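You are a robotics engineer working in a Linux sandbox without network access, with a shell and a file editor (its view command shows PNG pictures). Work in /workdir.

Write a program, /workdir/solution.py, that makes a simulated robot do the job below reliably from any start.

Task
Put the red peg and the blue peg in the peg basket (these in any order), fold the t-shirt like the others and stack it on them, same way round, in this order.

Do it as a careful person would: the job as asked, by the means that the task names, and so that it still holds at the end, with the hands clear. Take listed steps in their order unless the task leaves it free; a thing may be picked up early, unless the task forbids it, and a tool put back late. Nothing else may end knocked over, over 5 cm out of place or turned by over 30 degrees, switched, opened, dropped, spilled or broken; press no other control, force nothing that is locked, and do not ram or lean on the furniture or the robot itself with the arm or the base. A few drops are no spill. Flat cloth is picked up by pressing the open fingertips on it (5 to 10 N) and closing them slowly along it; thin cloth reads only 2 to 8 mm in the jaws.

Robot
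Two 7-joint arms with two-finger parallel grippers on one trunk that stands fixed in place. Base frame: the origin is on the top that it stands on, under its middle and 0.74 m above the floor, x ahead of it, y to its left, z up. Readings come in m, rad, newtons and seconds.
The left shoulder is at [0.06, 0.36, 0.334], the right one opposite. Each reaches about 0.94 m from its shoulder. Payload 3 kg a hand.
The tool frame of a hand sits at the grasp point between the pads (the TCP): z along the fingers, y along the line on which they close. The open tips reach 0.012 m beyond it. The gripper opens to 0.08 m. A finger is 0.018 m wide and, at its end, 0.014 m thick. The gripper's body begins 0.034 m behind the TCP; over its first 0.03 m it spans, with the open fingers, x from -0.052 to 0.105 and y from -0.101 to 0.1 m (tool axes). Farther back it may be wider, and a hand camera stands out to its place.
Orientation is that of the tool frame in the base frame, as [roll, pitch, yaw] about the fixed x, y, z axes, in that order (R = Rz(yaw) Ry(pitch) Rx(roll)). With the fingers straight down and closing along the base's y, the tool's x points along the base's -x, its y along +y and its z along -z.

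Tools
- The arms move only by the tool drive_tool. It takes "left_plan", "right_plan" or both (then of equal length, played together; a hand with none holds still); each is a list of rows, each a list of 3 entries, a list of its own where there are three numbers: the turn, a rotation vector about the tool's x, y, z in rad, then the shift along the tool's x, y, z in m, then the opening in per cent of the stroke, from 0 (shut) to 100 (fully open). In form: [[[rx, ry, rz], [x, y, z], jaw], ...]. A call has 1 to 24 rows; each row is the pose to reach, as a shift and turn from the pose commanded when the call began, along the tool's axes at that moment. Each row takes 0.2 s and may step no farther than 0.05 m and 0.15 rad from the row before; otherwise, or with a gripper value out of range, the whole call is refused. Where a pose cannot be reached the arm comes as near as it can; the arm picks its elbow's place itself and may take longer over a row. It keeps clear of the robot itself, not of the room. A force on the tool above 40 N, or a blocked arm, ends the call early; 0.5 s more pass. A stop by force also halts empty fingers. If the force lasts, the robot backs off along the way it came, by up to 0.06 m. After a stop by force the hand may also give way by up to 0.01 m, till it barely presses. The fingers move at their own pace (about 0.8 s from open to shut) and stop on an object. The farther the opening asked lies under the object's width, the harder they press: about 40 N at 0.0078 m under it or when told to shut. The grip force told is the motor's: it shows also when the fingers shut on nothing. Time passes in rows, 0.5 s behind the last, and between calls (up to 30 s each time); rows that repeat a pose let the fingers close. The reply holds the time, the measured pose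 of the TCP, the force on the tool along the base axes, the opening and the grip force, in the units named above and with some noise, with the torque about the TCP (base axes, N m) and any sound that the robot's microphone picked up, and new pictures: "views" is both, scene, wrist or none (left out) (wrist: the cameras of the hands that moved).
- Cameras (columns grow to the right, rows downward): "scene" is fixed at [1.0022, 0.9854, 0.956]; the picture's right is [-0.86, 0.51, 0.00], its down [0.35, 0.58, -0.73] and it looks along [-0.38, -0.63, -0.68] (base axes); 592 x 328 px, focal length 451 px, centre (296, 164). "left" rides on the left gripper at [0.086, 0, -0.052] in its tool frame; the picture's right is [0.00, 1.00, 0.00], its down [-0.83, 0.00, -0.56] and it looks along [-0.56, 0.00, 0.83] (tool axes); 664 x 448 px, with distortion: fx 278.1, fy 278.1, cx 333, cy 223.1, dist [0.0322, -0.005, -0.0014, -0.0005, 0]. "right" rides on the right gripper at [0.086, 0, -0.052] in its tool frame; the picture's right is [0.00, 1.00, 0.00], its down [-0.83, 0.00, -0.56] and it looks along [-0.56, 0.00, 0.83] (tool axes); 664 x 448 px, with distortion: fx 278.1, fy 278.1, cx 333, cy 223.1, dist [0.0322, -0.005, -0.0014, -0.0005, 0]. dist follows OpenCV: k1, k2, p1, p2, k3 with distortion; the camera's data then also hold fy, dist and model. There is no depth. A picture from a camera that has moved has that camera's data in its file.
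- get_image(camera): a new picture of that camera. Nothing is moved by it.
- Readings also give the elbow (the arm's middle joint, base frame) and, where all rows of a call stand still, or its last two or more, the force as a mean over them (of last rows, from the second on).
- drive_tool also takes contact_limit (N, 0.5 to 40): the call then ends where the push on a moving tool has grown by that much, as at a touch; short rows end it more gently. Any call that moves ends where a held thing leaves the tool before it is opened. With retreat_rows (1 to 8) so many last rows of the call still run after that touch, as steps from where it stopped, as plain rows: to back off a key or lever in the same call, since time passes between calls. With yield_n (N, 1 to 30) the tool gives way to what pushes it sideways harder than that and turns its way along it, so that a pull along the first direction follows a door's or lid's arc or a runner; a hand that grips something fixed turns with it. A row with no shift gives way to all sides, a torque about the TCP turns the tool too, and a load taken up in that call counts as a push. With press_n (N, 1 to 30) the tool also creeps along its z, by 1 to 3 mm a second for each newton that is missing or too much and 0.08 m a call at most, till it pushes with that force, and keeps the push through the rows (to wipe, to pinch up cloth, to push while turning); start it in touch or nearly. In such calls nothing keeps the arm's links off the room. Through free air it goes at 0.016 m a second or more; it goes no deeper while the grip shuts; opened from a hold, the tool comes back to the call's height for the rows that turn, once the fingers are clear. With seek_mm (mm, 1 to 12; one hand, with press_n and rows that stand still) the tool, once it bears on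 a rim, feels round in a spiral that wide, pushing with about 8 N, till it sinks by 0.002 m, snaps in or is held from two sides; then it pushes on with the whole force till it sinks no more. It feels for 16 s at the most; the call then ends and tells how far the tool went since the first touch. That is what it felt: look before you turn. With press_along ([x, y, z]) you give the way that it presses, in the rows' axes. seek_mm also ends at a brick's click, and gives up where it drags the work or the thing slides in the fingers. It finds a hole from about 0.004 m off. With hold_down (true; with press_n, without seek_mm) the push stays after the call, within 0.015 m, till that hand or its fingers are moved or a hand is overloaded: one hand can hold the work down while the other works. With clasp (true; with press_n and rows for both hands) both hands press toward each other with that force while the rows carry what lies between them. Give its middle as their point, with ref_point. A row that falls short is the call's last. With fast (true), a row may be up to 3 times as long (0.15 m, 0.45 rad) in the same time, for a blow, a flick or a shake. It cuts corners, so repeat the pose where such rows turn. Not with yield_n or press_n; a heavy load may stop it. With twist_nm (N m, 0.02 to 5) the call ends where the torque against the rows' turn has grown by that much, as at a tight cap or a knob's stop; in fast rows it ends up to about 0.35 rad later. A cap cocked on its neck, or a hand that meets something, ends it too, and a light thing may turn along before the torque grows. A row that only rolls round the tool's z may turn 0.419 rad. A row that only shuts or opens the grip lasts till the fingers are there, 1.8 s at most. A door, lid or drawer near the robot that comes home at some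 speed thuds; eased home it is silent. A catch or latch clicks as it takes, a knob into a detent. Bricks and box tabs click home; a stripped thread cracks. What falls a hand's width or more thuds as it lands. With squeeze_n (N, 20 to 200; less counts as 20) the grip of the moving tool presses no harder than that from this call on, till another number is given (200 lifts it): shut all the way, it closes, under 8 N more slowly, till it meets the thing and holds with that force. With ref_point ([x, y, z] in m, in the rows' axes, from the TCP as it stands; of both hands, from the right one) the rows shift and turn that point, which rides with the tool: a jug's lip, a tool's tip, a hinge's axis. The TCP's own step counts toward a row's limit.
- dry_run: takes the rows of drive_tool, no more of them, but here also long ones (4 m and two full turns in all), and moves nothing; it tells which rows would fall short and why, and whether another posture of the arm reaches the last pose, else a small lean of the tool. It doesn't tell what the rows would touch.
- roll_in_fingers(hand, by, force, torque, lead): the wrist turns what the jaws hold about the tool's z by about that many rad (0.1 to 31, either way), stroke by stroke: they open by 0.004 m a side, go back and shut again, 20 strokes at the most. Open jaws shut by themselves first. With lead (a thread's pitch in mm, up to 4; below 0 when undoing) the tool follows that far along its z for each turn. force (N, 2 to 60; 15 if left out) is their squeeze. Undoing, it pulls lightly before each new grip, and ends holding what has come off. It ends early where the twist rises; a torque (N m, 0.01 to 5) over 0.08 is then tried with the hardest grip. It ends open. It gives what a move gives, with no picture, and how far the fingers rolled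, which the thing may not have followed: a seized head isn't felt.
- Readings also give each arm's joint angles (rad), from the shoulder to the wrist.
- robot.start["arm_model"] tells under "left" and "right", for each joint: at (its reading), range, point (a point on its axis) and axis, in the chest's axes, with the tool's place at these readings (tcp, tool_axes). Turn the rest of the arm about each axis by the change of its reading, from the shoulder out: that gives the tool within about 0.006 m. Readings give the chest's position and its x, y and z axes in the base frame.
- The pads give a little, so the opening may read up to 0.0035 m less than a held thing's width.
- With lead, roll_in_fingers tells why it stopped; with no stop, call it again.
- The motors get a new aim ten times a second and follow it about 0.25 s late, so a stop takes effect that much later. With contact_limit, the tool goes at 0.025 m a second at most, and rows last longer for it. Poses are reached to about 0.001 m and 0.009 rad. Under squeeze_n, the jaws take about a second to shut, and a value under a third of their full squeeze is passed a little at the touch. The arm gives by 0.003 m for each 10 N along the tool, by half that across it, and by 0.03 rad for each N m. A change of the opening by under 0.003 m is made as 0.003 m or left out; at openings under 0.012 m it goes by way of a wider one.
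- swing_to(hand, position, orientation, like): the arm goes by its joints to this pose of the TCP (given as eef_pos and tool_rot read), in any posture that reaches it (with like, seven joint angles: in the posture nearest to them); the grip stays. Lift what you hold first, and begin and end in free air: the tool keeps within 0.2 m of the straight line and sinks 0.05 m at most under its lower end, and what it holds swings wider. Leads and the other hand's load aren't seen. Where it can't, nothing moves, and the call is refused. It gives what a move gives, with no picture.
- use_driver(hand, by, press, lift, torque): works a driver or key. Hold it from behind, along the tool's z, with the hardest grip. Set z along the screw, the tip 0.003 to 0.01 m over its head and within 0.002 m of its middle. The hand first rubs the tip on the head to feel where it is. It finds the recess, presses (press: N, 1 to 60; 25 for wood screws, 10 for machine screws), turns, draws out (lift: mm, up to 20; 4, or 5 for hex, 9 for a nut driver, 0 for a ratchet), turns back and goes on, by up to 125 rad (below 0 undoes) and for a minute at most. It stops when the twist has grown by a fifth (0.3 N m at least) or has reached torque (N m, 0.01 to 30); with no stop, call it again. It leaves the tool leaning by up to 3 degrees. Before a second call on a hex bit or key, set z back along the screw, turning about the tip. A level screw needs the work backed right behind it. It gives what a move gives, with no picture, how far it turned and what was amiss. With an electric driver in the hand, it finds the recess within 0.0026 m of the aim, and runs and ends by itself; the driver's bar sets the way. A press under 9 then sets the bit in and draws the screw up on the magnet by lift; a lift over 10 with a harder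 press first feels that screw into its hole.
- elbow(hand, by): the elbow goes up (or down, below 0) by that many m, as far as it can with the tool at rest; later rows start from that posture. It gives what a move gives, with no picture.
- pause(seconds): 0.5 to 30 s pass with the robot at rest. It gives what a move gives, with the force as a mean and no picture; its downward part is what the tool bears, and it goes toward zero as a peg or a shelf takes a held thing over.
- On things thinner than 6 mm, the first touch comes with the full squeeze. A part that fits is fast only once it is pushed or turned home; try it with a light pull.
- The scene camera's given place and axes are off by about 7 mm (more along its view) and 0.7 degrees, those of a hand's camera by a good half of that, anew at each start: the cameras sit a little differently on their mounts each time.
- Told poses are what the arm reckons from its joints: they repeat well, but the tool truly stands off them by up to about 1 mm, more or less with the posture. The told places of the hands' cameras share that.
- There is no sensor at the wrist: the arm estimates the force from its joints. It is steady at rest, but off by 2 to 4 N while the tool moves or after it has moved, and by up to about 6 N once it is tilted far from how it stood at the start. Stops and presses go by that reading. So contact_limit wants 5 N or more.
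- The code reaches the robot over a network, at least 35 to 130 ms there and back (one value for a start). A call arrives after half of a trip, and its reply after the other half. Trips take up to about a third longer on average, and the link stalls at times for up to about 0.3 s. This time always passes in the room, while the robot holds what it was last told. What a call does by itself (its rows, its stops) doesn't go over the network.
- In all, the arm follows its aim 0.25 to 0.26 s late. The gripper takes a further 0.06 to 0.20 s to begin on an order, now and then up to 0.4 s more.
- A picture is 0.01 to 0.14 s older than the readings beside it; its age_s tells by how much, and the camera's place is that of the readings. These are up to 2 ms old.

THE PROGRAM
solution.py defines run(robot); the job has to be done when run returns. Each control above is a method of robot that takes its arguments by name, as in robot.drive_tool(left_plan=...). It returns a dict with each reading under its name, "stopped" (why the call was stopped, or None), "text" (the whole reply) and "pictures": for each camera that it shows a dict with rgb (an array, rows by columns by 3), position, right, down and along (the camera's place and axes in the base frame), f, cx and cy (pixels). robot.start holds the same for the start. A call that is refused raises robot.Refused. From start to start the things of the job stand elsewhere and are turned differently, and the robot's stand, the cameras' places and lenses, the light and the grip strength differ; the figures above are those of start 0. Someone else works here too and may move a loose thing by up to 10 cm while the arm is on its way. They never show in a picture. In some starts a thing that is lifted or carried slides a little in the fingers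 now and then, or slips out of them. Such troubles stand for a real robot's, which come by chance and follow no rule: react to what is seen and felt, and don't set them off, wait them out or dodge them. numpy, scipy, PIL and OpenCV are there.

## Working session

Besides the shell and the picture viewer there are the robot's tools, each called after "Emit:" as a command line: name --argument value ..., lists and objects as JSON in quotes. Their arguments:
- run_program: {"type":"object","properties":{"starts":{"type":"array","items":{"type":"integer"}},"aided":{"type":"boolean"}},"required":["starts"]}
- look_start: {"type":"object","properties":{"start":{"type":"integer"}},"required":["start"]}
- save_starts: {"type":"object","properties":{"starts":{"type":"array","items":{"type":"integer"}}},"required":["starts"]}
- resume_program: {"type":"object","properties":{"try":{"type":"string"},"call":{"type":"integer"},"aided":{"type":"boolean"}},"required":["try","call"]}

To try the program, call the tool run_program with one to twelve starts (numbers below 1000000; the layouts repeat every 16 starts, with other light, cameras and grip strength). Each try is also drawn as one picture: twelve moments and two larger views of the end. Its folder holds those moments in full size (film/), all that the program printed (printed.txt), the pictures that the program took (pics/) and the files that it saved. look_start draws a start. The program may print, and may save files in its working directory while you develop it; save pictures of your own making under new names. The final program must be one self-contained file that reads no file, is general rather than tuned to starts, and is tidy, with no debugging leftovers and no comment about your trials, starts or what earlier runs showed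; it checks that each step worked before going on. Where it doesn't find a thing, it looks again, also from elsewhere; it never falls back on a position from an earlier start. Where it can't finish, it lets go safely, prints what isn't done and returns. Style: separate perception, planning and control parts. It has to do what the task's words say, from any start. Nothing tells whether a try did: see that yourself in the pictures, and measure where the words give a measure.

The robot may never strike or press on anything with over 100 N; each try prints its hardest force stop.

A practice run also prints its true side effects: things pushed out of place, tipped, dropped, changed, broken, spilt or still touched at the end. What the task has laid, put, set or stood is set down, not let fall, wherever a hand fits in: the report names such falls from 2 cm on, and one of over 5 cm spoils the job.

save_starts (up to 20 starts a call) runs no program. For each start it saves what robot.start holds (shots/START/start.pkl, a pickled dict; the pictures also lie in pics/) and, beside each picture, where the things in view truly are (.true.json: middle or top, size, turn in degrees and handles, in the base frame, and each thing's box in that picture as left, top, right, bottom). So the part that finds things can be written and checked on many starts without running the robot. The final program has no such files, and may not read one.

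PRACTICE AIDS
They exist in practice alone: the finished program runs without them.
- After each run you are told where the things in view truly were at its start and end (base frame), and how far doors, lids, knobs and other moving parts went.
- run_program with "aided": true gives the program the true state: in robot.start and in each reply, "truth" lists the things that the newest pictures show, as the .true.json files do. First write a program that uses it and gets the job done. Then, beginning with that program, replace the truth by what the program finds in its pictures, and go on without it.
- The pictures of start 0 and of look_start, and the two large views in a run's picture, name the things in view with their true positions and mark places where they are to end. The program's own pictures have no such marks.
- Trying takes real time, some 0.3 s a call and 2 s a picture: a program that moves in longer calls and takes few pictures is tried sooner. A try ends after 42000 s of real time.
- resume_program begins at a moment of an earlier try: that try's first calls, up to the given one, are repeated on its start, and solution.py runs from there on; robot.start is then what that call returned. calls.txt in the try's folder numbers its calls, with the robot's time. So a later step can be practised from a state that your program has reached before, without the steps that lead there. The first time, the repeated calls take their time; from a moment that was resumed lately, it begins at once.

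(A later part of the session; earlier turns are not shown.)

```bash
cd /workdir && cat dev/r2.py dev/mk.sh dev/log.py dev/mock.py dev/lib.py dev/ends.py dev/pics.py dev/last.py dev/strip.py; cat runs/013_start43/log.txt; ls runs/013_start43 runs/013_start43/pics | head -80
```

```text
def run(robot):
    arms = Arms(robot); arms.go_home()
    pile = look_for_pile(arms)[1]; print('pile', pile.origin.round(3), round(np.degrees(pile.angle)))
    def pair(a, c, z, lam, mu):
        lean = -lam * pile.across + mu * pile.along
        return {'left': [Pose(at(pile.place(a, c + 0.08), z), pile.angle - np.pi / 2 - np.pi, lean, 0.)],
                'right': [Pose(at(pile.place(a, c - 0.075), z), pile.angle - np.pi / 2, lean, 0.)]}
    for lam, mu in ((0.45, 0.3), (0.65, 0.45)):
        try:
            arms.move(pair(0.05, 0.3, 0.33, 0.0, 0.0))
            for a, z in ((0.115, 0.3), (0.02, 0.2), (-0.07, 0.11), (-0.112, 0.075)):
                goal = pair(a, 0, z, lam, mu)
                try: arms.move(goal, step=0.03)
                except Setback as s: print(s)
                r = arms.readings
                print(lam, a, 'r', round(norm(goal['right'][0].place - SHOULDER['right'][:2]), 3), 'err', [round(norm(arms.pose(h).point - goal[h][0].point), 3) for h in HANDS],
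                      np.round(r['right_joint angles'], 1).tolist(), 'elb', (BASE_TO_TABLE @ r['right_elbow']).round(2).tolist())
            robot.get_image(camera='scene')
            arms.move(pair(-0.1, 0.12, 0.16, lam, mu))
        except Setback as s: print(s)
        arms.go_home()
#!/bin/sh
cd /workdir && cat src/*.py dev/log.py "$@" > solution.py


# ---- dev logging
_call = Arms.call
_count = [0]
def _logged(self, control, **arguments):
    reply = _call(self, control, **arguments); _count[0] += 1
    with open('log.txt', 'a') as f:
        f.write(f"{_count[0]} {control} t={self.readings['time_s']:.1f} " + ' '.join(
            f"{h[0]}:{np.round(self.pose(h).point, 3).tolist()} y{self.pose(h).yaw:.2f} o{self.opening(h) * 1e3:.1f} F{np.round(self.readings[h + '_ft_force']).astype(int).tolist()} q{np.round(self.readings[h + '_joint angles'], 1).tolist()}" for h in HANDS).replace(', ', ',')
            + (f" STOP {reply['stopped']}" if reply.get('stopped') else '')
            + ''.join(' | ' + l[:200] for l in reply['text'].split('\n') if 'short' in l or 'sound' in l.lower() or 'heard' in l) + '\n')
    return reply
Arms.call = _logged
def log(*a):
    with open('log.txt', 'a') as f: f.write(f'# {_count[0]} ' + ' '.join(str(x) for x in a) + '\n')
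import sys,os,pickle,glob,traceback; sys.path.insert(0,'/workdir/dev')
import numpy as np
from vis import load
from scipy.spatial.transform import Rotation as Ro
os.makedirs('/tmp/mock',exist_ok=True); os.chdir('/tmp/mock')
if os.path.exists('log.txt'): os.remove('log.txt')
def lefts(run): return [load(x) for x in sorted(glob.glob(f'/workdir/runs/{run}/pics/*left.png')) if not os.path.basename(x).startswith('000_')]
class Robot:
    class Refused(Exception): pass
    def __init__(s):
        s.start=pickle.load(open('/workdir/shots/1/start.pkl','rb')); s.st={k:v for k,v in s.start.items() if k!='pictures'}; s.seq=[]; s.width=0.003
    def rep(s,**k): return dict(s.st,stopped=None,text='',**k)
    def drive_tool(s,left_plan=None,right_plan=None,**k):
        for h,plan in (('left',left_plan),('right',right_plan)):
            if plan is None: continue
            assert 1<=len(plan)<=24
            pr,pp=Ro.identity(),np.zeros(3)
            for r,p,j in plan:
                assert 0<=j<=100
                if np.linalg.norm(np.array(p)-pp)>0.05 or (pr.inv()*Ro.from_rotvec(r)).magnitude()>0.15: print('ROW TOO LONG',h); raise s.Refused('row')
                pr,pp=Ro.from_rotvec(r),np.array(p)
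            R=Ro.from_euler('xyz',s.st[h+'_tool_rot']); s.st[h+'_eef_pos']=(np.array(s.st[h+'_eef_pos'])+R.apply(pp)).tolist(); s.st[h+'_tool_rot']=(R*pr).as_euler('xyz').tolist()
            s.st[h+'_opening']=max(j*0.0008,s.width)
        s.st['time_s']+=0.5+0.2*len(plan or left_plan); return s.rep()
    def swing_to(s,**k): return s.rep()
    def pause(s,**k): return s.rep()
    def get_image(s,camera):
        if camera!='left': return s.rep()
        p=s.seq.pop(0) if len(s.seq)>1 else s.seq[0]
        return s.rep(pictures={'left':{k:(np.array(v) if isinstance(v,list) else v) for k,v in p.items()}})
exec(open('/workdir/solution.py').read())
r=Robot(); a=lefts('008_start17'); f=lefts('009_start1')
r.seq=[a[0],a[1],a[0],a[2]]; arms=Arms(r); room=survey_room(arms); print(room)
if 'V' in globals(): V.update(VARIANTS[0])
r.width=0.015; print(PegWork(arms,room).do()); r.width=0.003; t=r.st['time_s']
def surveys(run): return [p for p in lefts(run) if abs((BASE_TO_TABLE@p['position'])[0]-0.46)<0.02 and p['position'][2]>0.5][1:]
_pic=Arms.picture
def picture(self):
    z=self.pose('left').point
    if abs(z[0]-0.46)<0.03 or z[0]>0.3: return _pic(self)
    return pile_pic
Arms.picture=picture
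for run,extra in (('012_start33',surveys('012_start37')[-1:]+f[-1:]),('012_start32',[]),('012_start41',[])):
    pile_pic=lefts(run)[1]; room.pile=find_pile(pile_pic)
    r.seq=surveys(run)[:11]+extra; n=[0]; os.remove('log.txt')
    try: print(run,fold_and_stack(arms,room), r.st['time_s']-t)
    except Exception: traceback.print_exc()
    os.system('grep "^#" log.txt | head -26 | cut -c1-170')
r.seq=[f[-1]]; b=look_at_shirt(arms,room); b.places+=vec(0.46,-0.17)-b.centre; b.border+=vec(0.46,-0.17)-b.centre; print(b.centre,b.box(vec(0,1))); Stacking(arms,room).do(b); os.system('grep "^#" log.txt | tail -1')
sp=Spreading(arms,room); r.seq=[surveys('012_start33')[4]]; sh=look_at_shirt(arms,room); sp.turn_over(room.hem_grips(sh,find_hem(sh))); os.system('tail -14 log.txt | cut -c1-200')
import sys,glob,os,time; sys.path.insert(0,'/workdir/dev')
import vis; from vis import load,sheet,topuv,json
def log(*a): pass
exec(''.join(open(f).read() for f in sorted(glob.glob('/workdir/src/[abc]_*.py'))))
def lefts(run): return [x for x in sorted(glob.glob(f'/workdir/runs/{run}/pics/*left.png')) if not os.path.basename(x).startswith('000_')]
def truth(s):
    T={}
    for f in glob.glob(f'/workdir/shots/{s%16}/pics/*.true.json'):
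        for t in json.load(open(f))['things']:
            if 'centre' in t and (t['name'] not in T or t['centre'][2]>T[t['name']]['centre'][2]): T[t['name']]=dict(t,uv=(BASE_TO_TABLE@t['centre'])[:2])
    return T
class Canvas:
    def __init__(s,pic,box=(0.1,0.86,-0.52,0.18),res=0.002,z=0.004):
        s.box,s.res=box,res; s.im=topuv(pic,*box,res=res,z=z,grid=False)
    def px(s,p): p=np.asarray(p); return np.stack([(p[...,0]-s.box[0])/s.res,(s.box[3]-p[...,1])/s.res],-1).round().astype(np.int32)
    def line(s,pts,c=(0,255,255),closed=False): cv2.polylines(s.im,[s.px(np.array(pts))],closed,c,1)
    def dot(s,p,c=(255,0,0)): cv2.circle(s.im,tuple(int(x) for x in s.px(p)),3,c,-1)
    def text(s,t,row=0): cv2.putText(s.im,t,(3,14+14*row),0,0.45,(255,255,255),1)
exec(open('/workdir/dev/lib.py').read())
# per run: flat, far, near, bundle (survey pics) + last top view of the pile
res=float(sys.argv[2]) if len(sys.argv)>2 else 0.0018
out=[]
for d in sorted(glob.glob('/workdir/runs/%s*'%sys.argv[1])):
    row=[];top=None
    for f in lefts(os.path.basename(d)):
        p=load(f); e=BASE_TO_TABLE@p['position']
        if abs(e[0]-0.46)<0.02 and e[2]>0.5:
            c=Canvas(p,box=(0.2,0.7,-0.48,0.04),res=res); c.text(d.split('start')[1]+' '+os.path.basename(f)[:3]); row.append(c.im)
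        elif e[0]<0.25 and e[2]>0.35: top=(p,e)
    row=row[-4:]
    if top:
        p,e=top; c=Canvas(p,box=(e[0]-0.2,e[0]+0.16,e[1]-0.18,e[1]+0.19),res=res*0.72,z=0.06); row.append(c.im)
    row+=[np.zeros((9,9,3),np.uint8)]*(5-len(row)); out+=row
sheet(out,5,'/workdir/view/a.png')
import sys,glob,os; sys.path.insert(0,'/workdir/dev')
from vis import *
run=sorted(glob.glob('/workdir/runs/%s*'%sys.argv[1]))[0]
pat=sys.argv[2] if len(sys.argv)>2 else ''
sc=float(sys.argv[3]) if len(sys.argv)>3 else 0.6
import re
f=[x for x in sorted(glob.glob(run+'/pics/*.png')) if '000_' not in os.path.basename(x) and re.search(pat,os.path.basename(x))]
ims=[]
for x in f:
    im=np.array(Image.open(x).convert('RGB')); cv2.putText(im,os.path.basename(x)[:-4],(5,25),0,0.8,(0,255,255),2); ims.append(im)
print(len(ims))
sheet(ims,max(1,int(1400/(664*sc))),'/workdir/view/a.png',sc)
exec(open('/workdir/dev/lib.py').read())
# last N survey pictures of each matching run, enlarged
n=int(sys.argv[2]); res=float(sys.argv[3]) if len(sys.argv)>3 else 0.0016
out=[]
for d in sorted(glob.glob('/workdir/runs/%s*'%sys.argv[1])):
    row=[]
    for f in lefts(os.path.basename(d)):
        p=load(f); e=BASE_TO_TABLE@p['position']
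        if abs(e[0]-0.46)<0.08 and e[2]>0.3:
            c=Canvas(p,box=(0.18,0.74,-0.5,0.06),res=res); c.text(d.split('start')[1]+' '+os.path.basename(f)[:3]); row.append(c.im)
    row=row[-n:]; row+=[np.zeros((9,9,3),np.uint8)]*(n-len(row)); out+=row
sheet(out,n,'/workdir/view/a.png')
exec(open('/workdir/dev/lib.py').read())
# survey pictures of runs, one row (or more) per start
cols=int(sys.argv[2]) if len(sys.argv)>2 else 7; res=float(sys.argv[3]) if len(sys.argv)>3 else 0.0033; lim=int(sys.argv[4]) if len(sys.argv)>4 else 14
out=[]
for d in sorted(glob.glob('/workdir/runs/%s*'%sys.argv[1])):
    row=[]
    for f in lefts(os.path.basename(d))[1:]:
        p=load(f); e=BASE_TO_TABLE@p['position']
        if abs(e[0]-0.46)<0.02 and e[2]>0.5:
            c=Canvas(p,box=(0.12,0.86,-0.5,0.18),res=res); c.text(d.split('start')[1]+' '+os.path.basename(f)[:3]); row.append(c.im)
    row=row[:lim]; row+=[np.zeros((9,9,3),np.uint8)]*(-len(row)%cols); out+=row
sheet(out,cols,'/workdir/view/a.png')
1 drive_tool t=3.0 l:[0.46,-0.313,0.458] y-1.57 o80.0 F[-3,0,5] q[0.2,0.5,0.5,1.1,-0.3,2.2,-0.2] r:[0.099,-0.6,0.3] y-0.79 o80.0 F[1,1,1] q[0.2,-0.3,-0.2,2.5,-0.1,1.0,0.1]
2 get_image t=3.0 l:[0.46,-0.313,0.458] y-1.57 o80.0 F[-3,0,5] q[0.2,0.5,0.5,1.1,-0.3,2.2,-0.2] r:[0.099,-0.6,0.3] y-0.79 o80.0 F[1,1,1] q[0.2,-0.3,-0.2,2.5,-0.1,1.0,0.1]
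3 drive_tool t=5.7 l:[0.149,-0.292,0.361] y-1.57 o80.0 F[-1,1,6] q[0.4,0.4,0.7,1.6,-0.0,1.9,0.4] r:[0.1,-0.6,0.3] y-0.79 o80.0 F[1,0,1] q[0.2,-0.3,-0.2,2.5,-0.1,1.0,0.1] | left hand out of reach, approached as far as the arm can: row 9 (row 9: the arm would meet the other arm; short by 0.009 m and 0.0 rad)
4 get_image t=5.7 l:[0.149,-0.292,0.361] y-1.57 o80.0 F[-1,1,6] q[0.4,0.4,0.7,1.6,-0.0,1.9,0.4] r:[0.1,-0.6,0.3] y-0.79 o80.0 F[1,0,1] q[0.2,-0.3,-0.2,2.5,-0.1,1.0,0.1]
5 drive_tool t=10.5 l:[0.695,-0.176,0.43] y0.60 o80.0 F[1,0,-2] q[-0.3,0.1,0.1,1.7,0.5,1.6,1.1] r:[0.1,-0.6,0.3] y-0.79 o80.0 F[1,0,1] q[0.2,-0.3,-0.2,2.5,-0.1,1.0,0.1]
6 get_image t=10.5 l:[0.695,-0.176,0.43] y0.60 o80.0 F[1,0,-2] q[-0.3,0.1,0.1,1.7,0.5,1.6,1.1] r:[0.1,-0.6,0.3] y-0.79 o80.0 F[1,0,1] q[0.2,-0.3,-0.2,2.5,-0.1,1.0,0.1]
7 drive_tool t=12.9 l:[0.792,-0.192,0.169] y0.69 o80.0 F[2,1,1] q[-0.3,0.6,0.1,1.7,0.6,1.2,0.9] r:[0.1,-0.6,0.3] y-0.79 o80.0 F[1,0,0] q[0.2,-0.3,-0.2,2.5,-0.1,1.0,0.1]
8 get_image t=12.9 l:[0.792,-0.192,0.169] y0.69 o80.0 F[2,1,1] q[-0.3,0.6,0.1,1.7,0.6,1.2,0.9] r:[0.1,-0.6,0.3] y-0.79 o80.0 F[1,0,0] q[0.2,-0.3,-0.2,2.5,-0.1,1.0,0.1]
9 drive_tool t=17.9 l:[0.761,-0.303,0.238] y-1.57 o80.0 F[-2,1,3] q[0.1,1.0,0.1,0.7,-0.4,1.9,-0.6] r:[0.1,-0.6,0.3] y-0.79 o80.0 F[2,0,0] q[0.2,-0.3,-0.2,2.5,-0.1,1.0,0.1]
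10 get_image t=17.9 l:[0.761,-0.303,0.238] y-1.57 o80.0 F[-2,1,3] q[0.1,1.0,0.1,0.7,-0.4,1.9,-0.6] r:[0.1,-0.6,0.3] y-0.79 o80.0 F[2,0,0] q[0.2,-0.3,-0.2,2.5,-0.1,1.0,0.1]
# 10 mount [-0.0015, 0.002, -0.0067, -0.0103, -0.0044, 0.0068] [4, 4, 4]
11 drive_tool t=19.5 l:[0.76,-0.302,0.238] y-1.57 o80.0 F[-1,0,2] q[0.1,1.0,0.1,0.7,-0.4,1.9,-0.6] r:[0.1,-0.6,0.3] y-0.79 o80.0 F[1,0,1] q[0.2,-0.3,-0.2,2.5,-0.1,1.0,0.1]
12 get_image t=19.5 l:[0.76,-0.302,0.238] y-1.57 o80.0 F[-1,0,2] q[0.1,1.0,0.1,0.7,-0.4,1.9,-0.6] r:[0.1,-0.6,0.3] y-0.79 o80.0 F[1,0,1] q[0.2,-0.3,-0.2,2.5,-0.1,1.0,0.1]
# 12 Room(pile=Frame(origin=array([ 0.12008227, -0.26915658]), angle=np.float64(1.177759156795787)), basket=array([ 0.76436684, -0.16091336]))
13 drive_tool t=20.7 l:[0.761,-0.302,0.239] y-1.57 o80.0 F[-2,0,2] q[0.1,1.0,0.1,0.7,-0.4,1.9,-0.6] r:[0.1,-0.6,0.3] y-0.79 o80.0 F[1,0,1] q[0.2,-0.3,-0.2,2.5,-0.1,1.0,0.1]
14 get_image t=20.7 l:[0.761,-0.302,0.239] y-1.57 o80.0 F[-2,0,2] q[0.1,1.0,0.1,0.7,-0.4,1.9,-0.6] r:[0.1,-0.6,0.3] y-0.79 o80.0 F[1,0,1] q[0.2,-0.3,-0.2,2.5,-0.1,1.0,0.1]
15 drive_tool t=22.8 l:[0.771,-0.307,0.1] y-1.39 o45.0 F[0,1,2] q[-0.1,0.8,0.2,1.4,-0.3,1.0,-0.4] r:[0.1,-0.6,0.3] y-0.79 o80.0 F[1,-1,1] q[0.2,-0.3,-0.2,2.5,-0.1,1.0,0.1]
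16 get_image t=22.8 l:[0.771,-0.307,0.1] y-1.39 o45.0 F[0,1,2] q[-0.1,0.8,0.2,1.4,-0.3,1.0,-0.4] r:[0.1,-0.6,0.3] y-0.79 o80.0 F[1,-1,1] q[0.2,-0.3,-0.2,2.5,-0.1,1.0,0.1]
17 drive_tool t=24.4 l:[0.773,-0.309,0.045] y-1.39 o40.0 F[0,0,0] q[-0.1,0.9,0.2,1.4,-0.3,0.9,-0.4] r:[0.1,-0.6,0.3] y-0.79 o80.0 F[1,-1,1] q[0.2,-0.3,-0.2,2.5,-0.1,1.0,0.1]
18 drive_tool t=26.4 l:[0.773,-0.309,0.024] y-1.39 o40.0 F[0,0,1] q[-0.1,1.0,0.2,1.4,-0.3,0.9,-0.4] r:[0.1,-0.6,0.3] y-0.79 o80.0 F[1,-1,1] q[0.2,-0.3,-0.2,2.5,-0.1,1.0,0.1] STOP stopped in row 4 (left hand): the force on the tool changed by as much as was asked; the commanded pose now lies on the row's line, as far along as the tool got
19 drive_tool t=28.2 l:[0.773,-0.307,0.027] y-1.38 o16.4 F[0,0,2] q[-0.1,1.0,0.2,1.4,-0.3,0.9,-0.4] r:[0.1,-0.6,0.3] y-0.79 o80.0 F[1,-1,1] q[0.2,-0.3,-0.2,2.5,-0.1,1.0,0.1]
20 drive_tool t=29.4 l:[0.773,-0.307,0.083] y-1.38 o16.4 F[0,-1,0] q[-0.1,0.8,0.2,1.4,-0.3,1.0,-0.4] r:[0.1,-0.6,0.3] y-0.79 o80.0 F[1,-1,1] q[0.2,-0.3,-0.2,2.5,-0.1,1.0,0.1]
21 drive_tool t=31.1 l:[0.777,-0.159,0.083] y-1.38 o16.4 F[0,3,2] q[-0.3,0.6,0.2,1.9,-0.3,0.7,-0.5] r:[0.1,-0.6,0.3] y-0.79 o80.0 F[-1,2,1] q[0.2,-0.3,-0.2,2.5,-0.1,1.0,0.1]
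22 get_image t=31.1 l:[0.777,-0.159,0.083] y-1.38 o16.4 F[0,3,2] q[-0.3,0.6,0.2,1.9,-0.3,0.7,-0.5] r:[0.1,-0.6,0.3] y-0.79 o80.0 F[-1,2,1] q[0.2,-0.3,-0.2,2.5,-0.1,1.0,0.1]
23 drive_tool t=33.7 l:[0.775,-0.159,0.037] y-1.38 o16.4 F[1,1,3] q[-0.3,0.7,0.2,1.9,-0.3,0.7,-0.5] r:[0.1,-0.6,0.3] y-0.79 o80.0 F[-1,2,1] q[0.2,-0.3,-0.2,2.5,-0.1,1.0,0.1]
24 drive_tool t=34.8 l:[0.775,-0.159,0.037] y-1.38 o26.4 F[1,1,3] q[-0.3,0.7,0.2,1.9,-0.3,0.7,-0.5] r:[0.1,-0.6,0.3] y-0.79 o80.0 F[-1,2,2] q[0.2,-0.3,-0.2,2.5,-0.1,1.0,0.1]
25 drive_tool t=36.2 l:[0.776,-0.158,0.12] y-1.38 o26.4 F[0,0,1] q[-0.3,0.5,0.2,1.9,-0.2,0.8,-0.6] r:[0.1,-0.6,0.3] y-0.79 o80.0 F[-1,2,1] q[0.2,-0.3,-0.2,2.5,-0.1,1.0,0.1]
26 drive_tool t=38.5 l:[0.76,-0.303,0.239] y-1.57 o79.6 F[0,2,4] q[0.1,1.0,0.1,0.7,-0.5,1.9,-0.6] r:[0.099,-0.6,0.3] y-0.79 o80.0 F[0,0,1] q[0.2,-0.3,-0.2,2.5,-0.1,1.0,0.1]
27 get_image t=38.5 l:[0.76,-0.303,0.239] y-1.57 o79.6 F[0,2,4] q[0.1,1.0,0.1,0.7,-0.5,1.9,-0.6] r:[0.099,-0.6,0.3] y-0.79 o80.0 F[0,0,1] q[0.2,-0.3,-0.2,2.5,-0.1,1.0,0.1]
28 drive_tool t=41.2 l:[0.832,-0.294,0.099] y-1.22 o44.8 F[0,2,1] q[-0.2,0.9,0.2,1.2,-0.2,1.1,-0.3] r:[0.1,-0.6,0.3] y-0.79 o80.0 F[-1,0,0] q[0.2,-0.3,-0.2,2.5,-0.1,1.0,0.1]
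29 get_image t=41.2 l:[0.832,-0.294,0.099] y-1.22 o44.8 F[0,2,1] q[-0.2,0.9,0.2,1.2,-0.2,1.1,-0.3] r:[0.1,-0.6,0.3] y-0.79 o80.0 F[-1,0,0] q[0.2,-0.3,-0.2,2.5,-0.1,1.0,0.1]
30 drive_tool t=43.4 l:[0.832,-0.294,0.046] y-1.21 o39.6 F[1,0,1] q[-0.2,1.0,0.2,1.2,-0.3,1.0,-0.3] r:[0.1,-0.6,0.3] y-0.79 o80.0 F[-1,0,0] q[0.2,-0.3,-0.2,2.5,-0.1,1.0,0.1]
< truncated lines 192-247 >
...459,-0.312,0.458] y-1.57 o79.6 F[-1,2,2] q[0.4,0.4,0.2,1.1,-0.2,2.2,-0.2] r:[0.099,-0.6,0.3] y-0.79 o79.6 F[-1,1,1] q[0.2,-0.3,-0.2,2.5,-0.1,1.0,0.1]
79 get_image t=156.4 l:[0.459,-0.312,0.458] y-1.57 o79.6 F[-1,2,2] q[0.4,0.4,0.2,1.1,-0.2,2.2,-0.2] r:[0.099,-0.6,0.3] y-0.79 o79.6 F[-1,1,1] q[0.2,-0.3,-0.2,2.5,-0.1,1.0,0.1]
# 79 look diagonal 2 0 0
# 79 misfit 0.227 area 0.093 length 0.505 None
80 drive_tool t=161.6 l:[0.594,-0.291,0.043] y-1.40 o54.8 F[0,1,0] q[0.1,0.6,0.1,2.1,-0.1,0.5,-0.3] r:[0.231,-0.023,0.043] y-0.32 o54.8 F[0,1,2] q[0.9,0.5,0.3,2.3,-0.4,0.4,1.2]
81 drive_tool t=163.6 l:[0.595,-0.292,0.024] y-1.40 o54.8 F[0,-1,1] q[0.1,0.6,0.1,2.0,-0.1,0.5,-0.3] r:[0.231,-0.025,0.025] y-0.32 o54.8 F[-1,2,3] q[1.0,0.6,0.3,2.3,-0.4,0.4,1.2]
82 drive_tool t=164.7 l:[0.595,-0.293,0.018] y-1.40 o54.8 F[0,0,1] q[0.1,0.7,0.1,2.0,-0.1,0.4,-0.3] r:[0.231,-0.023,0.018] y-0.32 o54.8 F[0,1,1] q[1.0,0.6,0.3,2.3,-0.5,0.4,1.2]
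83 drive_tool t=165.5 l:[0.595,-0.293,0.015] y-1.39 o54.8 F[-3,2,11] q[0.2,0.7,0.1,2.0,-0.1,0.4,-0.3] r:[0.23,-0.023,0.013] y-0.32 o54.8 F[2,2,1] q[1.0,0.6,0.3,2.3,-0.5,0.4,1.2]
84 drive_tool t=171.1 l:[0.595,-0.294,0.015] y-1.40 o5.2 F[-1,1,8] q[0.2,0.7,0.1,2.0,-0.1,0.4,-0.3] r:[0.231,-0.024,0.013] y-0.32 o4.8 F[0,-1,4] q[1.0,0.6,0.3,2.3,-0.5,0.4,1.2]
85 drive_tool t=175.7 l:[0.698,-0.335,0.427] y-0.76 o4.8 F[1,1,1] q[0.1,0.4,0.1,1.3,-0.0,1.4,0.2] r:[0.246,-0.333,0.43] y0.32 o4.8 F[0,2,1] q[0.6,-0.3,0.1,2.2,0.0,1.3,-0.4]
86 drive_tool t=180.1 l:[0.695,-0.028,0.028] y-0.76 o4.8 F[2,0,1] q[-0.2,0.4,-0.0,2.5,0.0,0.2,-0.2] r:[0.244,-0.03,0.029] y0.32 o4.8 F[-2,2,0] q[1.1,0.5,0.2,2.3,-0.3,0.4,0.4]
87 drive_tool t=181.4 l:[0.696,-0.028,0.028] y-0.76 o49.8 F[2,0,1] q[-0.2,0.4,-0.0,2.5,0.0,0.2,-0.2] r:[0.244,-0.03,0.029] y0.32 o49.6 F[-3,2,0] q[1.1,0.5,0.2,2.3,-0.3,0.4,0.4]
88 drive_tool t=186.2 l:[0.459,-0.31,0.459] y-1.57 o79.8 F[-2,0,3] q[0.3,0.4,0.3,1.1,-0.3,2.2,-0.2] r:[0.103,-0.6,0.3] y-0.78 o79.6 F[1,2,2] q[0.3,-0.3,-0.2,2.5,-0.1,1.0,0.1]
89 get_image t=186.2 l:[0.459,-0.31,0.459] y-1.57 o79.8 F[-2,0,3] q[0.3,0.4,0.3,1.1,-0.3,2.2,-0.2] r:[0.103,-0.6,0.3] y-0.78 o79.6 F[1,2,2] q[0.3,-0.3,-0.2,2.5,-0.1,1.0,0.1]
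# 89 look sleeves 2 0 0
# 89 misfit 0.048 area 0.125 length 0.539 None
# 89 placed False Frame(origin=array([ 0.47664765, -0.3569036 ]), angle=np.float64(1.5393666732710596)) uneven 0.11
90 drive_tool t=191.2 l:[0.636,-0.344,0.041] y-0.04 o44.8 F[0,1,1] q[0.2,0.7,0.1,1.8,-0.1,0.6,1.0] r:[0.321,-0.335,0.043] y-0.04 o44.8 F[-1,2,2] q[0.6,0.5,0.1,2.2,-0.1,0.5,0.0]
91 drive_tool t=192.5 l:[0.638,-0.344,0.024] y-0.03 o44.8 F[0,3,2] q[0.2,0.8,0.0,1.8,-0.1,0.6,1.0] r:[0.322,-0.335,0.025] y-0.03 o44.8 F[-1,-1,2] q[0.7,0.6,0.1,2.2,-0.1,0.5,0.0]
92 drive_tool t=193.6 l:[0.638,-0.344,0.017] y-0.03 o44.8 F[-1,2,2] q[0.2,0.8,0.0,1.8,-0.1,0.6,1.0] r:[0.322,-0.333,0.019] y-0.03 o44.8 F[0,1,3] q[0.7,0.6,0.1,2.2,-0.1,0.5,0.0]
93 drive_tool t=194.4 l:[0.639,-0.344,0.015] y-0.03 o44.8 F[-1,2,7] q[0.2,0.8,0.0,1.8,-0.1,0.6,1.0] r:[0.322,-0.334,0.016] y-0.03 o44.8 F[0,1,8] q[0.6,0.6,0.1,2.2,-0.1,0.5,0.0]
94 drive_tool t=195.8 l:[0.639,-0.344,0.015] y-0.03 o3.6 F[-1,2,6] q[0.2,0.8,0.0,1.8,-0.1,0.6,1.0] r:[0.323,-0.333,0.016] y-0.03 o4.2 F[0,2,9] q[0.6,0.6,0.1,2.2,-0.1,0.5,0.0]
95 drive_tool t=199.8 l:[0.629,0.0,0.458] y-0.00 o3.4 F[1,0,0] q[-0.1,-0.5,-0.1,2.3,-0.1,1.4,0.6] r:[0.313,0.002,0.456] y-0.01 o4.2 F[2,2,1] q[0.9,0.1,0.4,1.6,-0.1,1.4,0.6]
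96 drive_tool t=204.2 l:[0.627,-0.422,0.022] y-0.00 o3.4 F[1,1,0] q[0.3,0.9,0.1,1.4,-0.1,0.8,1.1] r:[0.31,-0.423,0.023] y-0.01 o4.2 F[2,0,0] q[0.5,0.6,0.0,2.2,-0.1,0.4,-0.2]
97 drive_tool t=209.9 l:[0.627,-0.422,0.022] y-0.00 o30.4 F[2,1,0] q[0.3,0.9,0.1,1.4,-0.1,0.8,1.1] r:[0.31,-0.423,0.022] y-0.01 o30.4 F[0,2,2] q[0.5,0.6,0.0,2.2,-0.1,0.4,-0.2]
98 drive_tool t=214.5 l:[0.459,-0.311,0.458] y-1.57 o80.0 F[-2,1,3] q[0.3,0.4,0.3,1.1,-0.2,2.2,-0.2] r:[0.1,-0.602,0.3] y-0.78 o80.0 F[0,2,1] q[0.2,-0.3,-0.2,2.5,-0.1,1.0,0.1]
99 get_image t=214.5 l:[0.459,-0.311,0.458] y-1.57 o80.0 F[-2,1,3] q[0.3,0.4,0.3,1.1,-0.2,2.2,-0.2] r:[0.1,-0.602,0.3] y-0.78 o80.0 F[0,2,1] q[0.2,-0.3,-0.2,2.5,-0.1,1.0,0.1]
# 99 look hem 2 1 0
# 99 misfit 0.042 area 0.164 length 0.549 None
# 99 placed True Frame(origin=array([ 0.4650227 , -0.44602016]), angle=np.float64(1.570965660042944)) uneven -0.001
# 99 flat
# 99 edges [[-0.171, 0.172], [-0.181, 0.167], [-0.243, 0.209]]
# 99 side 1 left [0.353 0.226] 0.0 [ 0.2  -0.06] [-0.198 -0.   ]
# 99 side 1 right [0.024 0.173] 0.0 [0.45 0.  ] [-0.1 -0. ]
100 drive_tool t=219.0 l:[0.681,-0.093,0.046] y-0.00 o30.0 F[0,0,1] q[0.0,0.4,-0.2,2.5,-0.4,0.0,1.0] r:[0.629,-0.423,0.046] y0.00 o29.8 F[0,1,2] q[0.6,1.2,0.1,1.0,0.0,0.5,-0.2]
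101 drive_tool t=220.3 l:[0.68,-0.093,0.026] y-0.00 o30.0 F[0,1,0] q[0.0,0.5,-0.2,2.5,-0.4,-0.0,1.0] r:[0.627,-0.422,0.025] y0.00 o29.8 F[1,0,3] q[0.6,1.3,0.1,1.0,0.0,0.5,-0.2]
102 drive_tool t=221.2 l:[0.681,-0.093,0.022] y-0.00 o29.8 F[-3,0,9] q[0.0,0.5,-0.2,2.5,-0.4,-0.0,1.0] r:[0.628,-0.422,0.019] y-0.01 o29.8 F[2,0,4] q[0.6,1.3,0.1,0.9,0.0,0.5,-0.2]
103 drive_tool t=222.1 l:[0.681,-0.093,0.022] y-0.00 o29.8 F[-2,1,8] q[0.0,0.5,-0.2,2.5,-0.4,-0.0,1.0] r:[0.629,-0.422,0.018] y0.00 o29.8 F[1,2,10] q[0.6,1.3,0.1,0.9,0.0,0.5,-0.2]
104 drive_tool t=227.7 l:[0.682,-0.094,0.022] y0.00 o3.2 F[2,0,7] q[0.0,0.5,-0.2,2.5,-0.4,-0.0,1.0] r:[0.629,-0.422,0.019] y0.00 o4.2 F[2,0,10] q[0.6,1.3,0.1,0.9,0.0,0.5,-0.2]
105 drive_tool t=230.0 l:[0.482,-0.093,0.021] y0.00 o3.0 F[1,2,5] q[0.9,0.4,-0.7,2.8,-0.6,-0.2,1.7] r:[0.528,-0.422,0.023] y0.00 o4.0 F[1,2,9] q[0.5,1.0,0.1,1.6,0.0,0.1,-0.2]
106 drive_tool t=232.0 l:[0.482,-0.093,0.022] y0.00 o16.0 F[0,0,1] q[0.9,0.4,-0.7,2.8,-0.6,-0.2,1.7] r:[0.528,-0.422,0.024] y0.00 o16.0 F[2,2,4] q[0.5,1.0,0.1,1.6,0.0,0.1,-0.2]
107 drive_tool t=236.8 l:[0.46,-0.312,0.456] y-1.57 o80.0 F[-1,-1,3] q[1.2,0.6,-1.0,1.1,0.2,2.2,-0.6] r:[0.102,-0.602,0.298] y-0.78 o80.0 F[2,0,0] q[0.1,-0.3,-0.1,2.5,-0.0,1.0,0.0]
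108 swing_to t=240.2 l:[0.46,-0.311,0.458] y-1.57 o80.0 F[-2,0,2] q[0.4,0.4,0.2,1.1,-0.2,2.2,-0.2] r:[0.102,-0.602,0.298] y-0.78 o80.0 F[1,-1,1] q[0.1,-0.3,-0.1,2.5,-0.0,1.0,0.0]
109 get_image t=240.2 l:[0.46,-0.311,0.458] y-1.57 o80.0 F[-2,0,2] q[0.4,0.4,0.2,1.1,-0.2,2.2,-0.2] r:[0.102,-0.602,0.298] y-0.78 o80.0 F[1,-1,1] q[0.1,-0.3,-0.1,2.5,-0.0,1.0,0.0]
# 109 edges [[-0.17, 0.077], [-0.179, 0.091], [-0.243, 0.091]]
# 109 edges [[-0.17, 0.077], [-0.179, 0.091], [-0.243, 0.091]]
# 109 side -1 left [ 0.328 -0.247] -1.57 [ 0.   -0.15] [0.246 0.   ]
# 109 side -1 right [ 0.024 -0.167] 1.57 [-0.  0.] [0.095 0.   ]
110 drive_tool t=247.7 l:[0.224,-0.116,0.045] y-1.57 o28.4 F[1,0,1] q[1.4,0.3,-0.6,2.9,-0.9,-0.2,1.0] r:[0.302,-0.422,0.042] y1.57 o28.0 F[0,0,3] q[0.4,0.5,0.1,2.3,-0.1,0.4,-1.7]
111 drive_tool t=248.9 l:[0.222,-0.118,0.025] y-1.58 o28.4 F[0,3,-1] q[1.5,0.4,-0.6,2.8,-0.8,-0.3,1.0] r:[0.301,-0.422,0.024] y1.58 o28.0 F[-1,0,2] q[0.5,0.5,0.1,2.3,-0.1,0.4,-1.7]
112 drive_tool t=249.7 l:[0.223,-0.118,0.019] y-1.57 o28.4 F[0,2,1] q[1.5,0.4,-0.6,2.8,-0.8,-0.3,1.0] r:[0.303,-0.422,0.018] y1.57 o28.0 F[0,1,3] q[0.5,0.6,0.1,2.2,-0.1,0.3,-1.7]
113 drive_tool t=250.6 l:[0.223,-0.118,0.016] y-1.57 o28.4 F[0,3,9] q[1.5,0.4,-0.6,2.8,-0.8,-0.3,1.0] r:[0.303,-0.423,0.016] y1.57 o28.0 F[0,-1,11] q[0.5,0.6,0.1,2.2,-0.1,0.3,-1.7]
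114 drive_tool t=251.8 l:[0.222,-0.119,0.016] y-1.57 o2.2 F[3,3,11] q[1.5,0.4,-0.6,2.8,-0.8,-0.3,1.0] r:[0.304,-0.421,0.016] y1.57 o2.6 F[1,2,9] q[0.5,0.6,0.1,2.2,-0.1,0.3,-1.7]
115 drive_tool t=255.6 l:[0.469,-0.118,0.02] y-1.57 o2.2 F[-2,2,6] q[0.1,0.4,-0.0,2.7,-0.8,-0.2,0.1] r:[0.395,-0.423,0.021] y1.57 o2.4 F[-1,1,8] q[0.5,0.7,0.1,1.9,-0.1,0.5,-1.7]
116 drive_tool t=257.7 l:[0.469,-0.118,0.021] y-1.57 o16.2 F[-1,2,1] q[0.1,0.4,-0.0,2.8,-0.8,-0.1,0.1] r:[0.395,-0.423,0.022] y1.57 o16.4 F[1,1,3] q[0.5,0.7,0.1,1.9,-0.1,0.5,-1.7]
117 drive_tool t=264.0 l:[0.458,-0.312,0.457] y-1.57 o80.0 F[-2,2,3] q[-1.9,-0.6,2.1,1.1,0.2,2.2,-0.6] r:[0.099,-0.6,0.296] y-0.79 o79.6 F[-2,1,0] q[0.2,-0.3,-0.2,2.5,-0.1,1.0,0.1]
118 swing_to t=268.7 l:[0.46,-0.312,0.458] y-1.57 o80.0 F[-1,0,3] q[0.4,0.4,0.2,1.1,-0.2,2.2,-0.2] r:[0.099,-0.6,0.296] y-0.79 o79.6 F[-2,1,1] q[0.2,-0.3,-0.2,2.5,-0.1,1.0,0.1]
119 get_image t=268.7 l:[0.46,-0.312,0.458] y-1.57 o80.0 F[-1,0,3] q[0.4,0.4,0.2,1.1,-0.2,2.2,-0.2] r:[0.099,-0.6,0.296] y-0.79 o79.6 F[-2,1,1] q[0.2,-0.3,-0.2,2.5,-0.1,1.0,0.1]
# 119 edges [[-0.113, 0.077], [-0.116, 0.091], [-0.123, 0.093]]
120 drive_tool t=273.4 l:[0.523,-0.447,0.043] y-3.14 o40.0 F[-1,0,1] q[0.0,0.9,0.5,1.5,-0.6,0.8,-1.6] r:[0.373,-0.437,0.041] y-0.00 o39.6 F[1,1,2] q[0.5,0.6,0.1,2.0,-0.1,0.5,-0.2]
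121 drive_tool t=274.7 l:[0.523,-0.448,0.024] y-3.14 o40.0 F[1,1,1] q[0.0,1.0,0.5,1.5,-0.6,0.8,-1.6] r:[0.374,-0.438,0.024] y-0.00 o39.6 F[1,2,2] q[0.5,0.7,0.1,2.0,-0.1,0.5,-0.2]
122 drive_tool t=275.7 l:[0.524,-0.448,0.02] y-3.14 o40.0 F[1,0,5] q[0.0,1.0,0.5,1.5,-0.6,0.8,-1.6] r:[0.373,-0.437,0.018] y-0.00 o39.6 F[0,2,3] q[0.5,0.7,0.1,2.0,-0.1,0.5,-0.2]
123 drive_tool t=276.7 l:[0.524,-0.449,0.019] y-3.14 o40.4 F[0,2,18] q[0.1,1.0,0.5,1.5,-0.6,0.8,-1.6] r:[0.374,-0.437,0.017] y0.01 o39.6 F[-2,-2,12] q[0.5,0.7,0.1,2.0,-0.1,0.5,-0.2]
124 drive_tool t=278.2 l:[0.523,-0.45,0.019] y-3.14 o4.8 F[-1,3,19] q[0.0,1.0,0.5,1.5,-0.6,0.8,-1.6] r:[0.374,-0.437,0.017] y0.00 o2.8 F[-2,2,13] q[0.5,0.7,0.1,2.0,-0.1,0.5,-0.2]
125 drive_tool t=279.4 l:[0.522,-0.516,0.01] y-3.14 o4.2 F[0,1,0] q[0.2,1.2,0.5,1.1,-0.6,0.9,-1.6] r:[0.372,-0.507,0.015] y0.00 o2.8 F[-1,0,2] q[0.4,0.7,0.1,1.9,-0.1,0.5,-0.3]
126 drive_tool t=282.9 l:[0.528,-0.128,0.034] y-3.14 o4.2 F[2,2,5] q[-0.7,0.5,0.7,2.6,-1.1,0.4,-1.4] r:[0.377,-0.128,0.034] y0.00 o2.8 F[2,1,2] q[0.9,0.7,0.1,1.9,-0.2,0.5,0.4]
127 drive_tool t=288.6 l:[0.528,-0.128,0.034] y-3.14 o16.4 F[2,1,3] q[-0.7,0.5,0.7,2.6,-1.1,0.4,-1.4] r:[0.377,-0.128,0.034] y0.00 o15.8 F[1,2,2] q[0.9,0.7,0.1,1.9,-0.2,0.5,0.4]
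128 drive_tool t=293.0 l:[0.46,-0.312,0.458] y-1.58 o80.0 F[-2,0,2] q[-1.9,-0.7,2.0,1.1,0.3,2.2,-0.7] r:[0.101,-0.6,0.301] y-0.78 o80.0 F[1,1,0] q[0.3,-0.3,-0.3,2.5,-0.1,1.0,0.1]
129 swing_to t=297.6 l:[0.46,-0.312,0.458] y-1.57 o80.0 F[-1,1,3] q[0.4,0.4,0.2,1.1,-0.2,2.2,-0.2] r:[0.1,-0.6,0.301] y-0.78 o80.0 F[2,0,0] q[0.3,-0.3,-0.3,2.5,-0.1,1.0,0.1]
130 get_image t=297.6 l:[0.46,-0.312,0.458] y-1.57 o80.0 F[-1,1,3] q[0.4,0.4,0.2,1.1,-0.2,2.2,-0.2] r:[0.1,-0.6,0.301] y-0.78 o80.0 F[2,0,0] q[0.3,-0.3,-0.3,2.5,-0.1,1.0,0.1]
# 130 bundle (Frame(origin=array([ 0.45301646, -0.19020747]), angle=np.float64(1.5102641399559946)), np.float64(0.23679196442364875), np.float64(0.22437674637760174)) 0.923
131 drive_tool t=301.0 l:[0.147,-0.292,0.362] y-1.57 o80.0 F[-1,1,3] q[0.7,0.3,0.4,1.6,0.1,1.9,0.3] r:[0.101,-0.6,0.301] y-0.78 o80.0 F[2,0,0] q[0.3,-0.3,-0.3,2.5,-0.1,1.0,0.1] | left hand out of reach, approached as far as the arm can: row 9 (row 9: the arm would meet the other arm; short by 0.007 m and 0.0 rad)
132 get_image t=301.0 l:[0.147,-0.292,0.362] y-1.57 o80.0 F[-1,1,3] q[0.7,0.3,0.4,1.6,0.1,1.9,0.3] r:[0.101,-0.6,0.301] y-0.78 o80.0 F[2,0,0] q[0.3,-0.3,-0.3,2.5,-0.1,1.0,0.1]
133 drive_tool t=304.1 l:[0.459,-0.313,0.459] y-1.57 o80.0 F[-1,1,3] q[0.4,0.4,0.2,1.1,-0.2,2.2,-0.2] r:[-0.1,-0.699,0.35] y-0.79 o80.0 F[-1,2,3] q[0.1,-0.5,-0.5,2.4,-0.3,1.1,-0.3]
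134 drive_tool t=308.3 l:[0.447,-0.302,0.043] y-0.06 o45.0 F[0,2,2] q[0.4,0.5,0.0,2.2,-0.1,0.4,1.3] r:[-0.1,-0.699,0.351] y-0.79 o80.0 F[-1,2,3] q[0.1,-0.5,-0.5,2.4,-0.3,1.1,-0.3]
135 drive_tool t=309.6 l:[0.447,-0.302,0.024] y-0.06 o45.0 F[0,1,1] q[0.4,0.5,0.0,2.2,-0.1,0.4,1.3] r:[-0.1,-0.699,0.351] y-0.79 o80.0 F[-1,2,3] q[0.1,-0.5,-0.5,2.4,-0.3,1.1,-0.3]
136 drive_tool t=310.4 l:[0.448,-0.302,0.018] y-0.06 o45.0 F[-1,1,2] q[0.4,0.6,0.1,2.2,-0.1,0.3,1.3] r:[-0.1,-0.699,0.351] y-0.79 o80.0 F[-1,2,3] q[0.1,-0.5,-0.5,2.4,-0.3,1.1,-0.3]
137 drive_tool t=311.3 l:[0.448,-0.302,0.016] y-0.05 o45.2 F[-1,2,11] q[0.5,0.6,0.0,2.2,-0.1,0.4,1.3] r:[-0.1,-0.699,0.351] y-0.79 o80.0 F[-1,2,3] q[0.1,-0.5,-0.5,2.4,-0.3,1.1,-0.3]
138 drive_tool t=312.7 l:[0.448,-0.302,0.016] y-0.06 o3.6 F[-1,1,12] q[0.5,0.6,0.0,2.2,-0.1,0.3,1.3] r:[-0.1,-0.699,0.351] y-0.79 o80.0 F[-1,2,3] q[0.1,-0.5,-0.5,2.4,-0.3,1.1,-0.3]
139 drive_tool t=317.0 l:[0.35,-0.141,0.331] y-1.33 o3.4 F[1,0,2] q[0.7,-0.5,-0.0,2.5,-0.1,1.2,0.2] r:[-0.1,-0.699,0.35] y-0.79 o80.0 F[-1,0,2] q[0.1,-0.5,-0.5,2.4,-0.3,1.1,-0.3]
140 drive_tool t=321.2 l:[0.168,-0.142,0.336] y-3.49 o3.2 F[-1,2,2] q[1.2,-0.2,-0.0,2.3,-0.0,1.6,-1.6] r:[-0.1,-0.699,0.35] y-0.79 o80.0 F[-1,0,2] q[0.1,-0.5,-0.5,2.4,-0.3,1.1,-0.3]
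141 drive_tool t=324.8 l:[0.08,-0.374,0.076] y-3.51 o3.2 F[-2,2,4] q[1.2,0.8,-0.0,1.4,0.0,1.3,-1.6] r:[-0.1,-0.699,0.35] y-0.79 o80.0 F[0,1,1] q[0.1,-0.5,-0.5,2.4,-0.3,1.1,-0.3]
142 drive_tool t=326.0 l:[0.08,-0.373,0.076] y-3.51 o30.4 F[-2,1,3] q[1.2,0.8,-0.0,1.4,0.0,1.3,-1.6] r:[-0.1,-0.699,0.35] y-0.79 o80.0 F[0,1,1] q[0.1,-0.5,-0.5,2.4,-0.3,1.1,-0.3]
143 drive_tool t=326.9 l:[0.07,-0.401,0.086] y-3.51 o30.4 F[-2,1,4] q[1.2,0.9,-0.0,1.3,0.0,1.4,-1.6] r:[-0.1,-0.699,0.35] y-0.79 o80.0 F[1,2,1] q[0.1,-0.5,-0.5,2.4,-0.3,1.1,-0.3]
144 drive_tool t=331.1 l:[0.14,-0.31,0.328] y-1.57 o80.0 F[0,0,3] q[1.3,0.4,-0.3,1.5,0.2,1.8,0.2] r:[-0.1,-0.699,0.35] y-0.79 o80.0 F[1,2,1] q[0.1,-0.5,-0.5,2.4,-0.3,1.1,-0.3]
145 get_image t=331.1 l:[0.14,-0.31,0.328] y-1.57 o80.0 F[0,0,3] q[1.3,0.4,-0.3,1.5,0.2,1.8,0.2] r:[-0.1,-0.699,0.35] y-0.79 o80.0 F[1,2,1] q[0.1,-0.5,-0.5,2.4,-0.3,1.1,-0.3]
# 145 stacked (array([0.0193067, 0.004974 ]), np.float64(0.020221356728961276))
146 drive_tool t=334.9 l:[0.321,-0.298,0.16] y-3.14 o80.0 F[1,-2,0] q[1.0,0.2,-0.3,2.3,0.4,0.7,-2.0] r:[-0.1,-0.699,0.35] y-0.79 o80.0 F[1,2,1] q[0.1,-0.5,-0.5,2.4,-0.3,1.1,-0.3]
147 get_image t=334.9 l:[0.321,-0.298,0.16] y-3.14 o80.0 F[1,-2,0] q[1.0,0.2,-0.3,2.3,0.4,0.7,-2.0] r:[-0.1,-0.699,0.35] y-0.79 o80.0 F[1,2,1] q[0.1,-0.5,-0.5,2.4,-0.3,1.1,-0.3]
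148 drive_tool t=338.7 l:[0.46,-0.311,0.458] y-1.56 o80.0 F[-3,0,3] q[1.0,0.5,-0.6,1.2,0.0,2.1,-0.4] r:[0.099,-0.6,0.3] y-0.79 o80.0 F[0,1,3] q[0.3,-0.3,-0.3,2.5,-0.1,1.0,0.1]
runs/013_start43:
calls.txt
film
film.png
log.txt
pics
printed.txt
solution.py

runs/013_start43/pics:
000_left.json
000_left.png
000_right.json
000_right.png
000_scene.json
000_scene.png
002_left.json
002_left.png
005_left.json
005_left.png
007_left.json
007_left.png
010_left.json
010_left.png
012_left.json
012_left.png
015_left.json
015_left.png
017_left.json
017_left.png
019_left.json
019_left.png
027_left.json
027_left.png
033_left.json
033_left.png
036_left.json
036_left.png
043_left.json
043_left.png
049_left.json
049_left.png
052_left.json
052_left.png
060_left.json
060_left.png
074_left.json
074_left.png
089_left.json
089_left.png
102_left.json
102_left.png
115_left.json
115_left.png
127_left.json
127_left.png
139_left.json
139_left.png
151_left.json
151_left.png
164_left.json
164_left.png
166_left.json
166_left.png
176_scene.json
176_scene.png
181_left.json
181_left.png
183_left.json
183_left.png
```

```bash
cd /workdir && python dev/ends.py 013 0.002; ls view; ls runs/013_start43/film; tail -40 runs/013_start43/calls.txt | cut -c1-200
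```

```text
a.png
b.png
c.png
hands0.png
hands1.png
scenes0.png
scenes1.png
top.png
00_0s.png
01_18s.png
02_41s.png
03_60s.png
04_81s.png
05_102s.png
06_132s.png
07_162s.png
08_204s.png
09_248s.png
10_310s.png
11_339s.png
110 247.7 s drive_tool
111 248.9 s drive_tool
112 249.7 s drive_tool
113 250.6 s drive_tool
114 251.8 s drive_tool
115 255.6 s drive_tool
116 257.7 s drive_tool
117 264.0 s drive_tool
118 268.7 s swing_to
119 268.8 s get_image
120 273.4 s drive_tool
121 274.7 s drive_tool
122 275.7 s drive_tool
123 276.7 s drive_tool
124 278.2 s drive_tool
125 279.4 s drive_tool
126 282.9 s drive_tool
127 288.6 s drive_tool
128 293.0 s drive_tool
129 297.6 s swing_to
130 297.7 s get_image
131 301.0 s drive_tool
132 301.1 s get_image
133 304.1 s drive_tool
134 308.3 s drive_tool
135 309.6 s drive_tool
136 310.4 s drive_tool
137 311.3 s drive_tool
138 312.7 s drive_tool
139 317.0 s drive_tool
140 321.2 s drive_tool
141 321.3 s get_image
142 324.8 s drive_tool
143 326.0 s drive_tool
144 326.9 s drive_tool
145 331.1 s drive_tool
146 331.3 s get_image
147 334.9 s drive_tool
148 335.1 s get_image
149 338.7 s drive_tool
```

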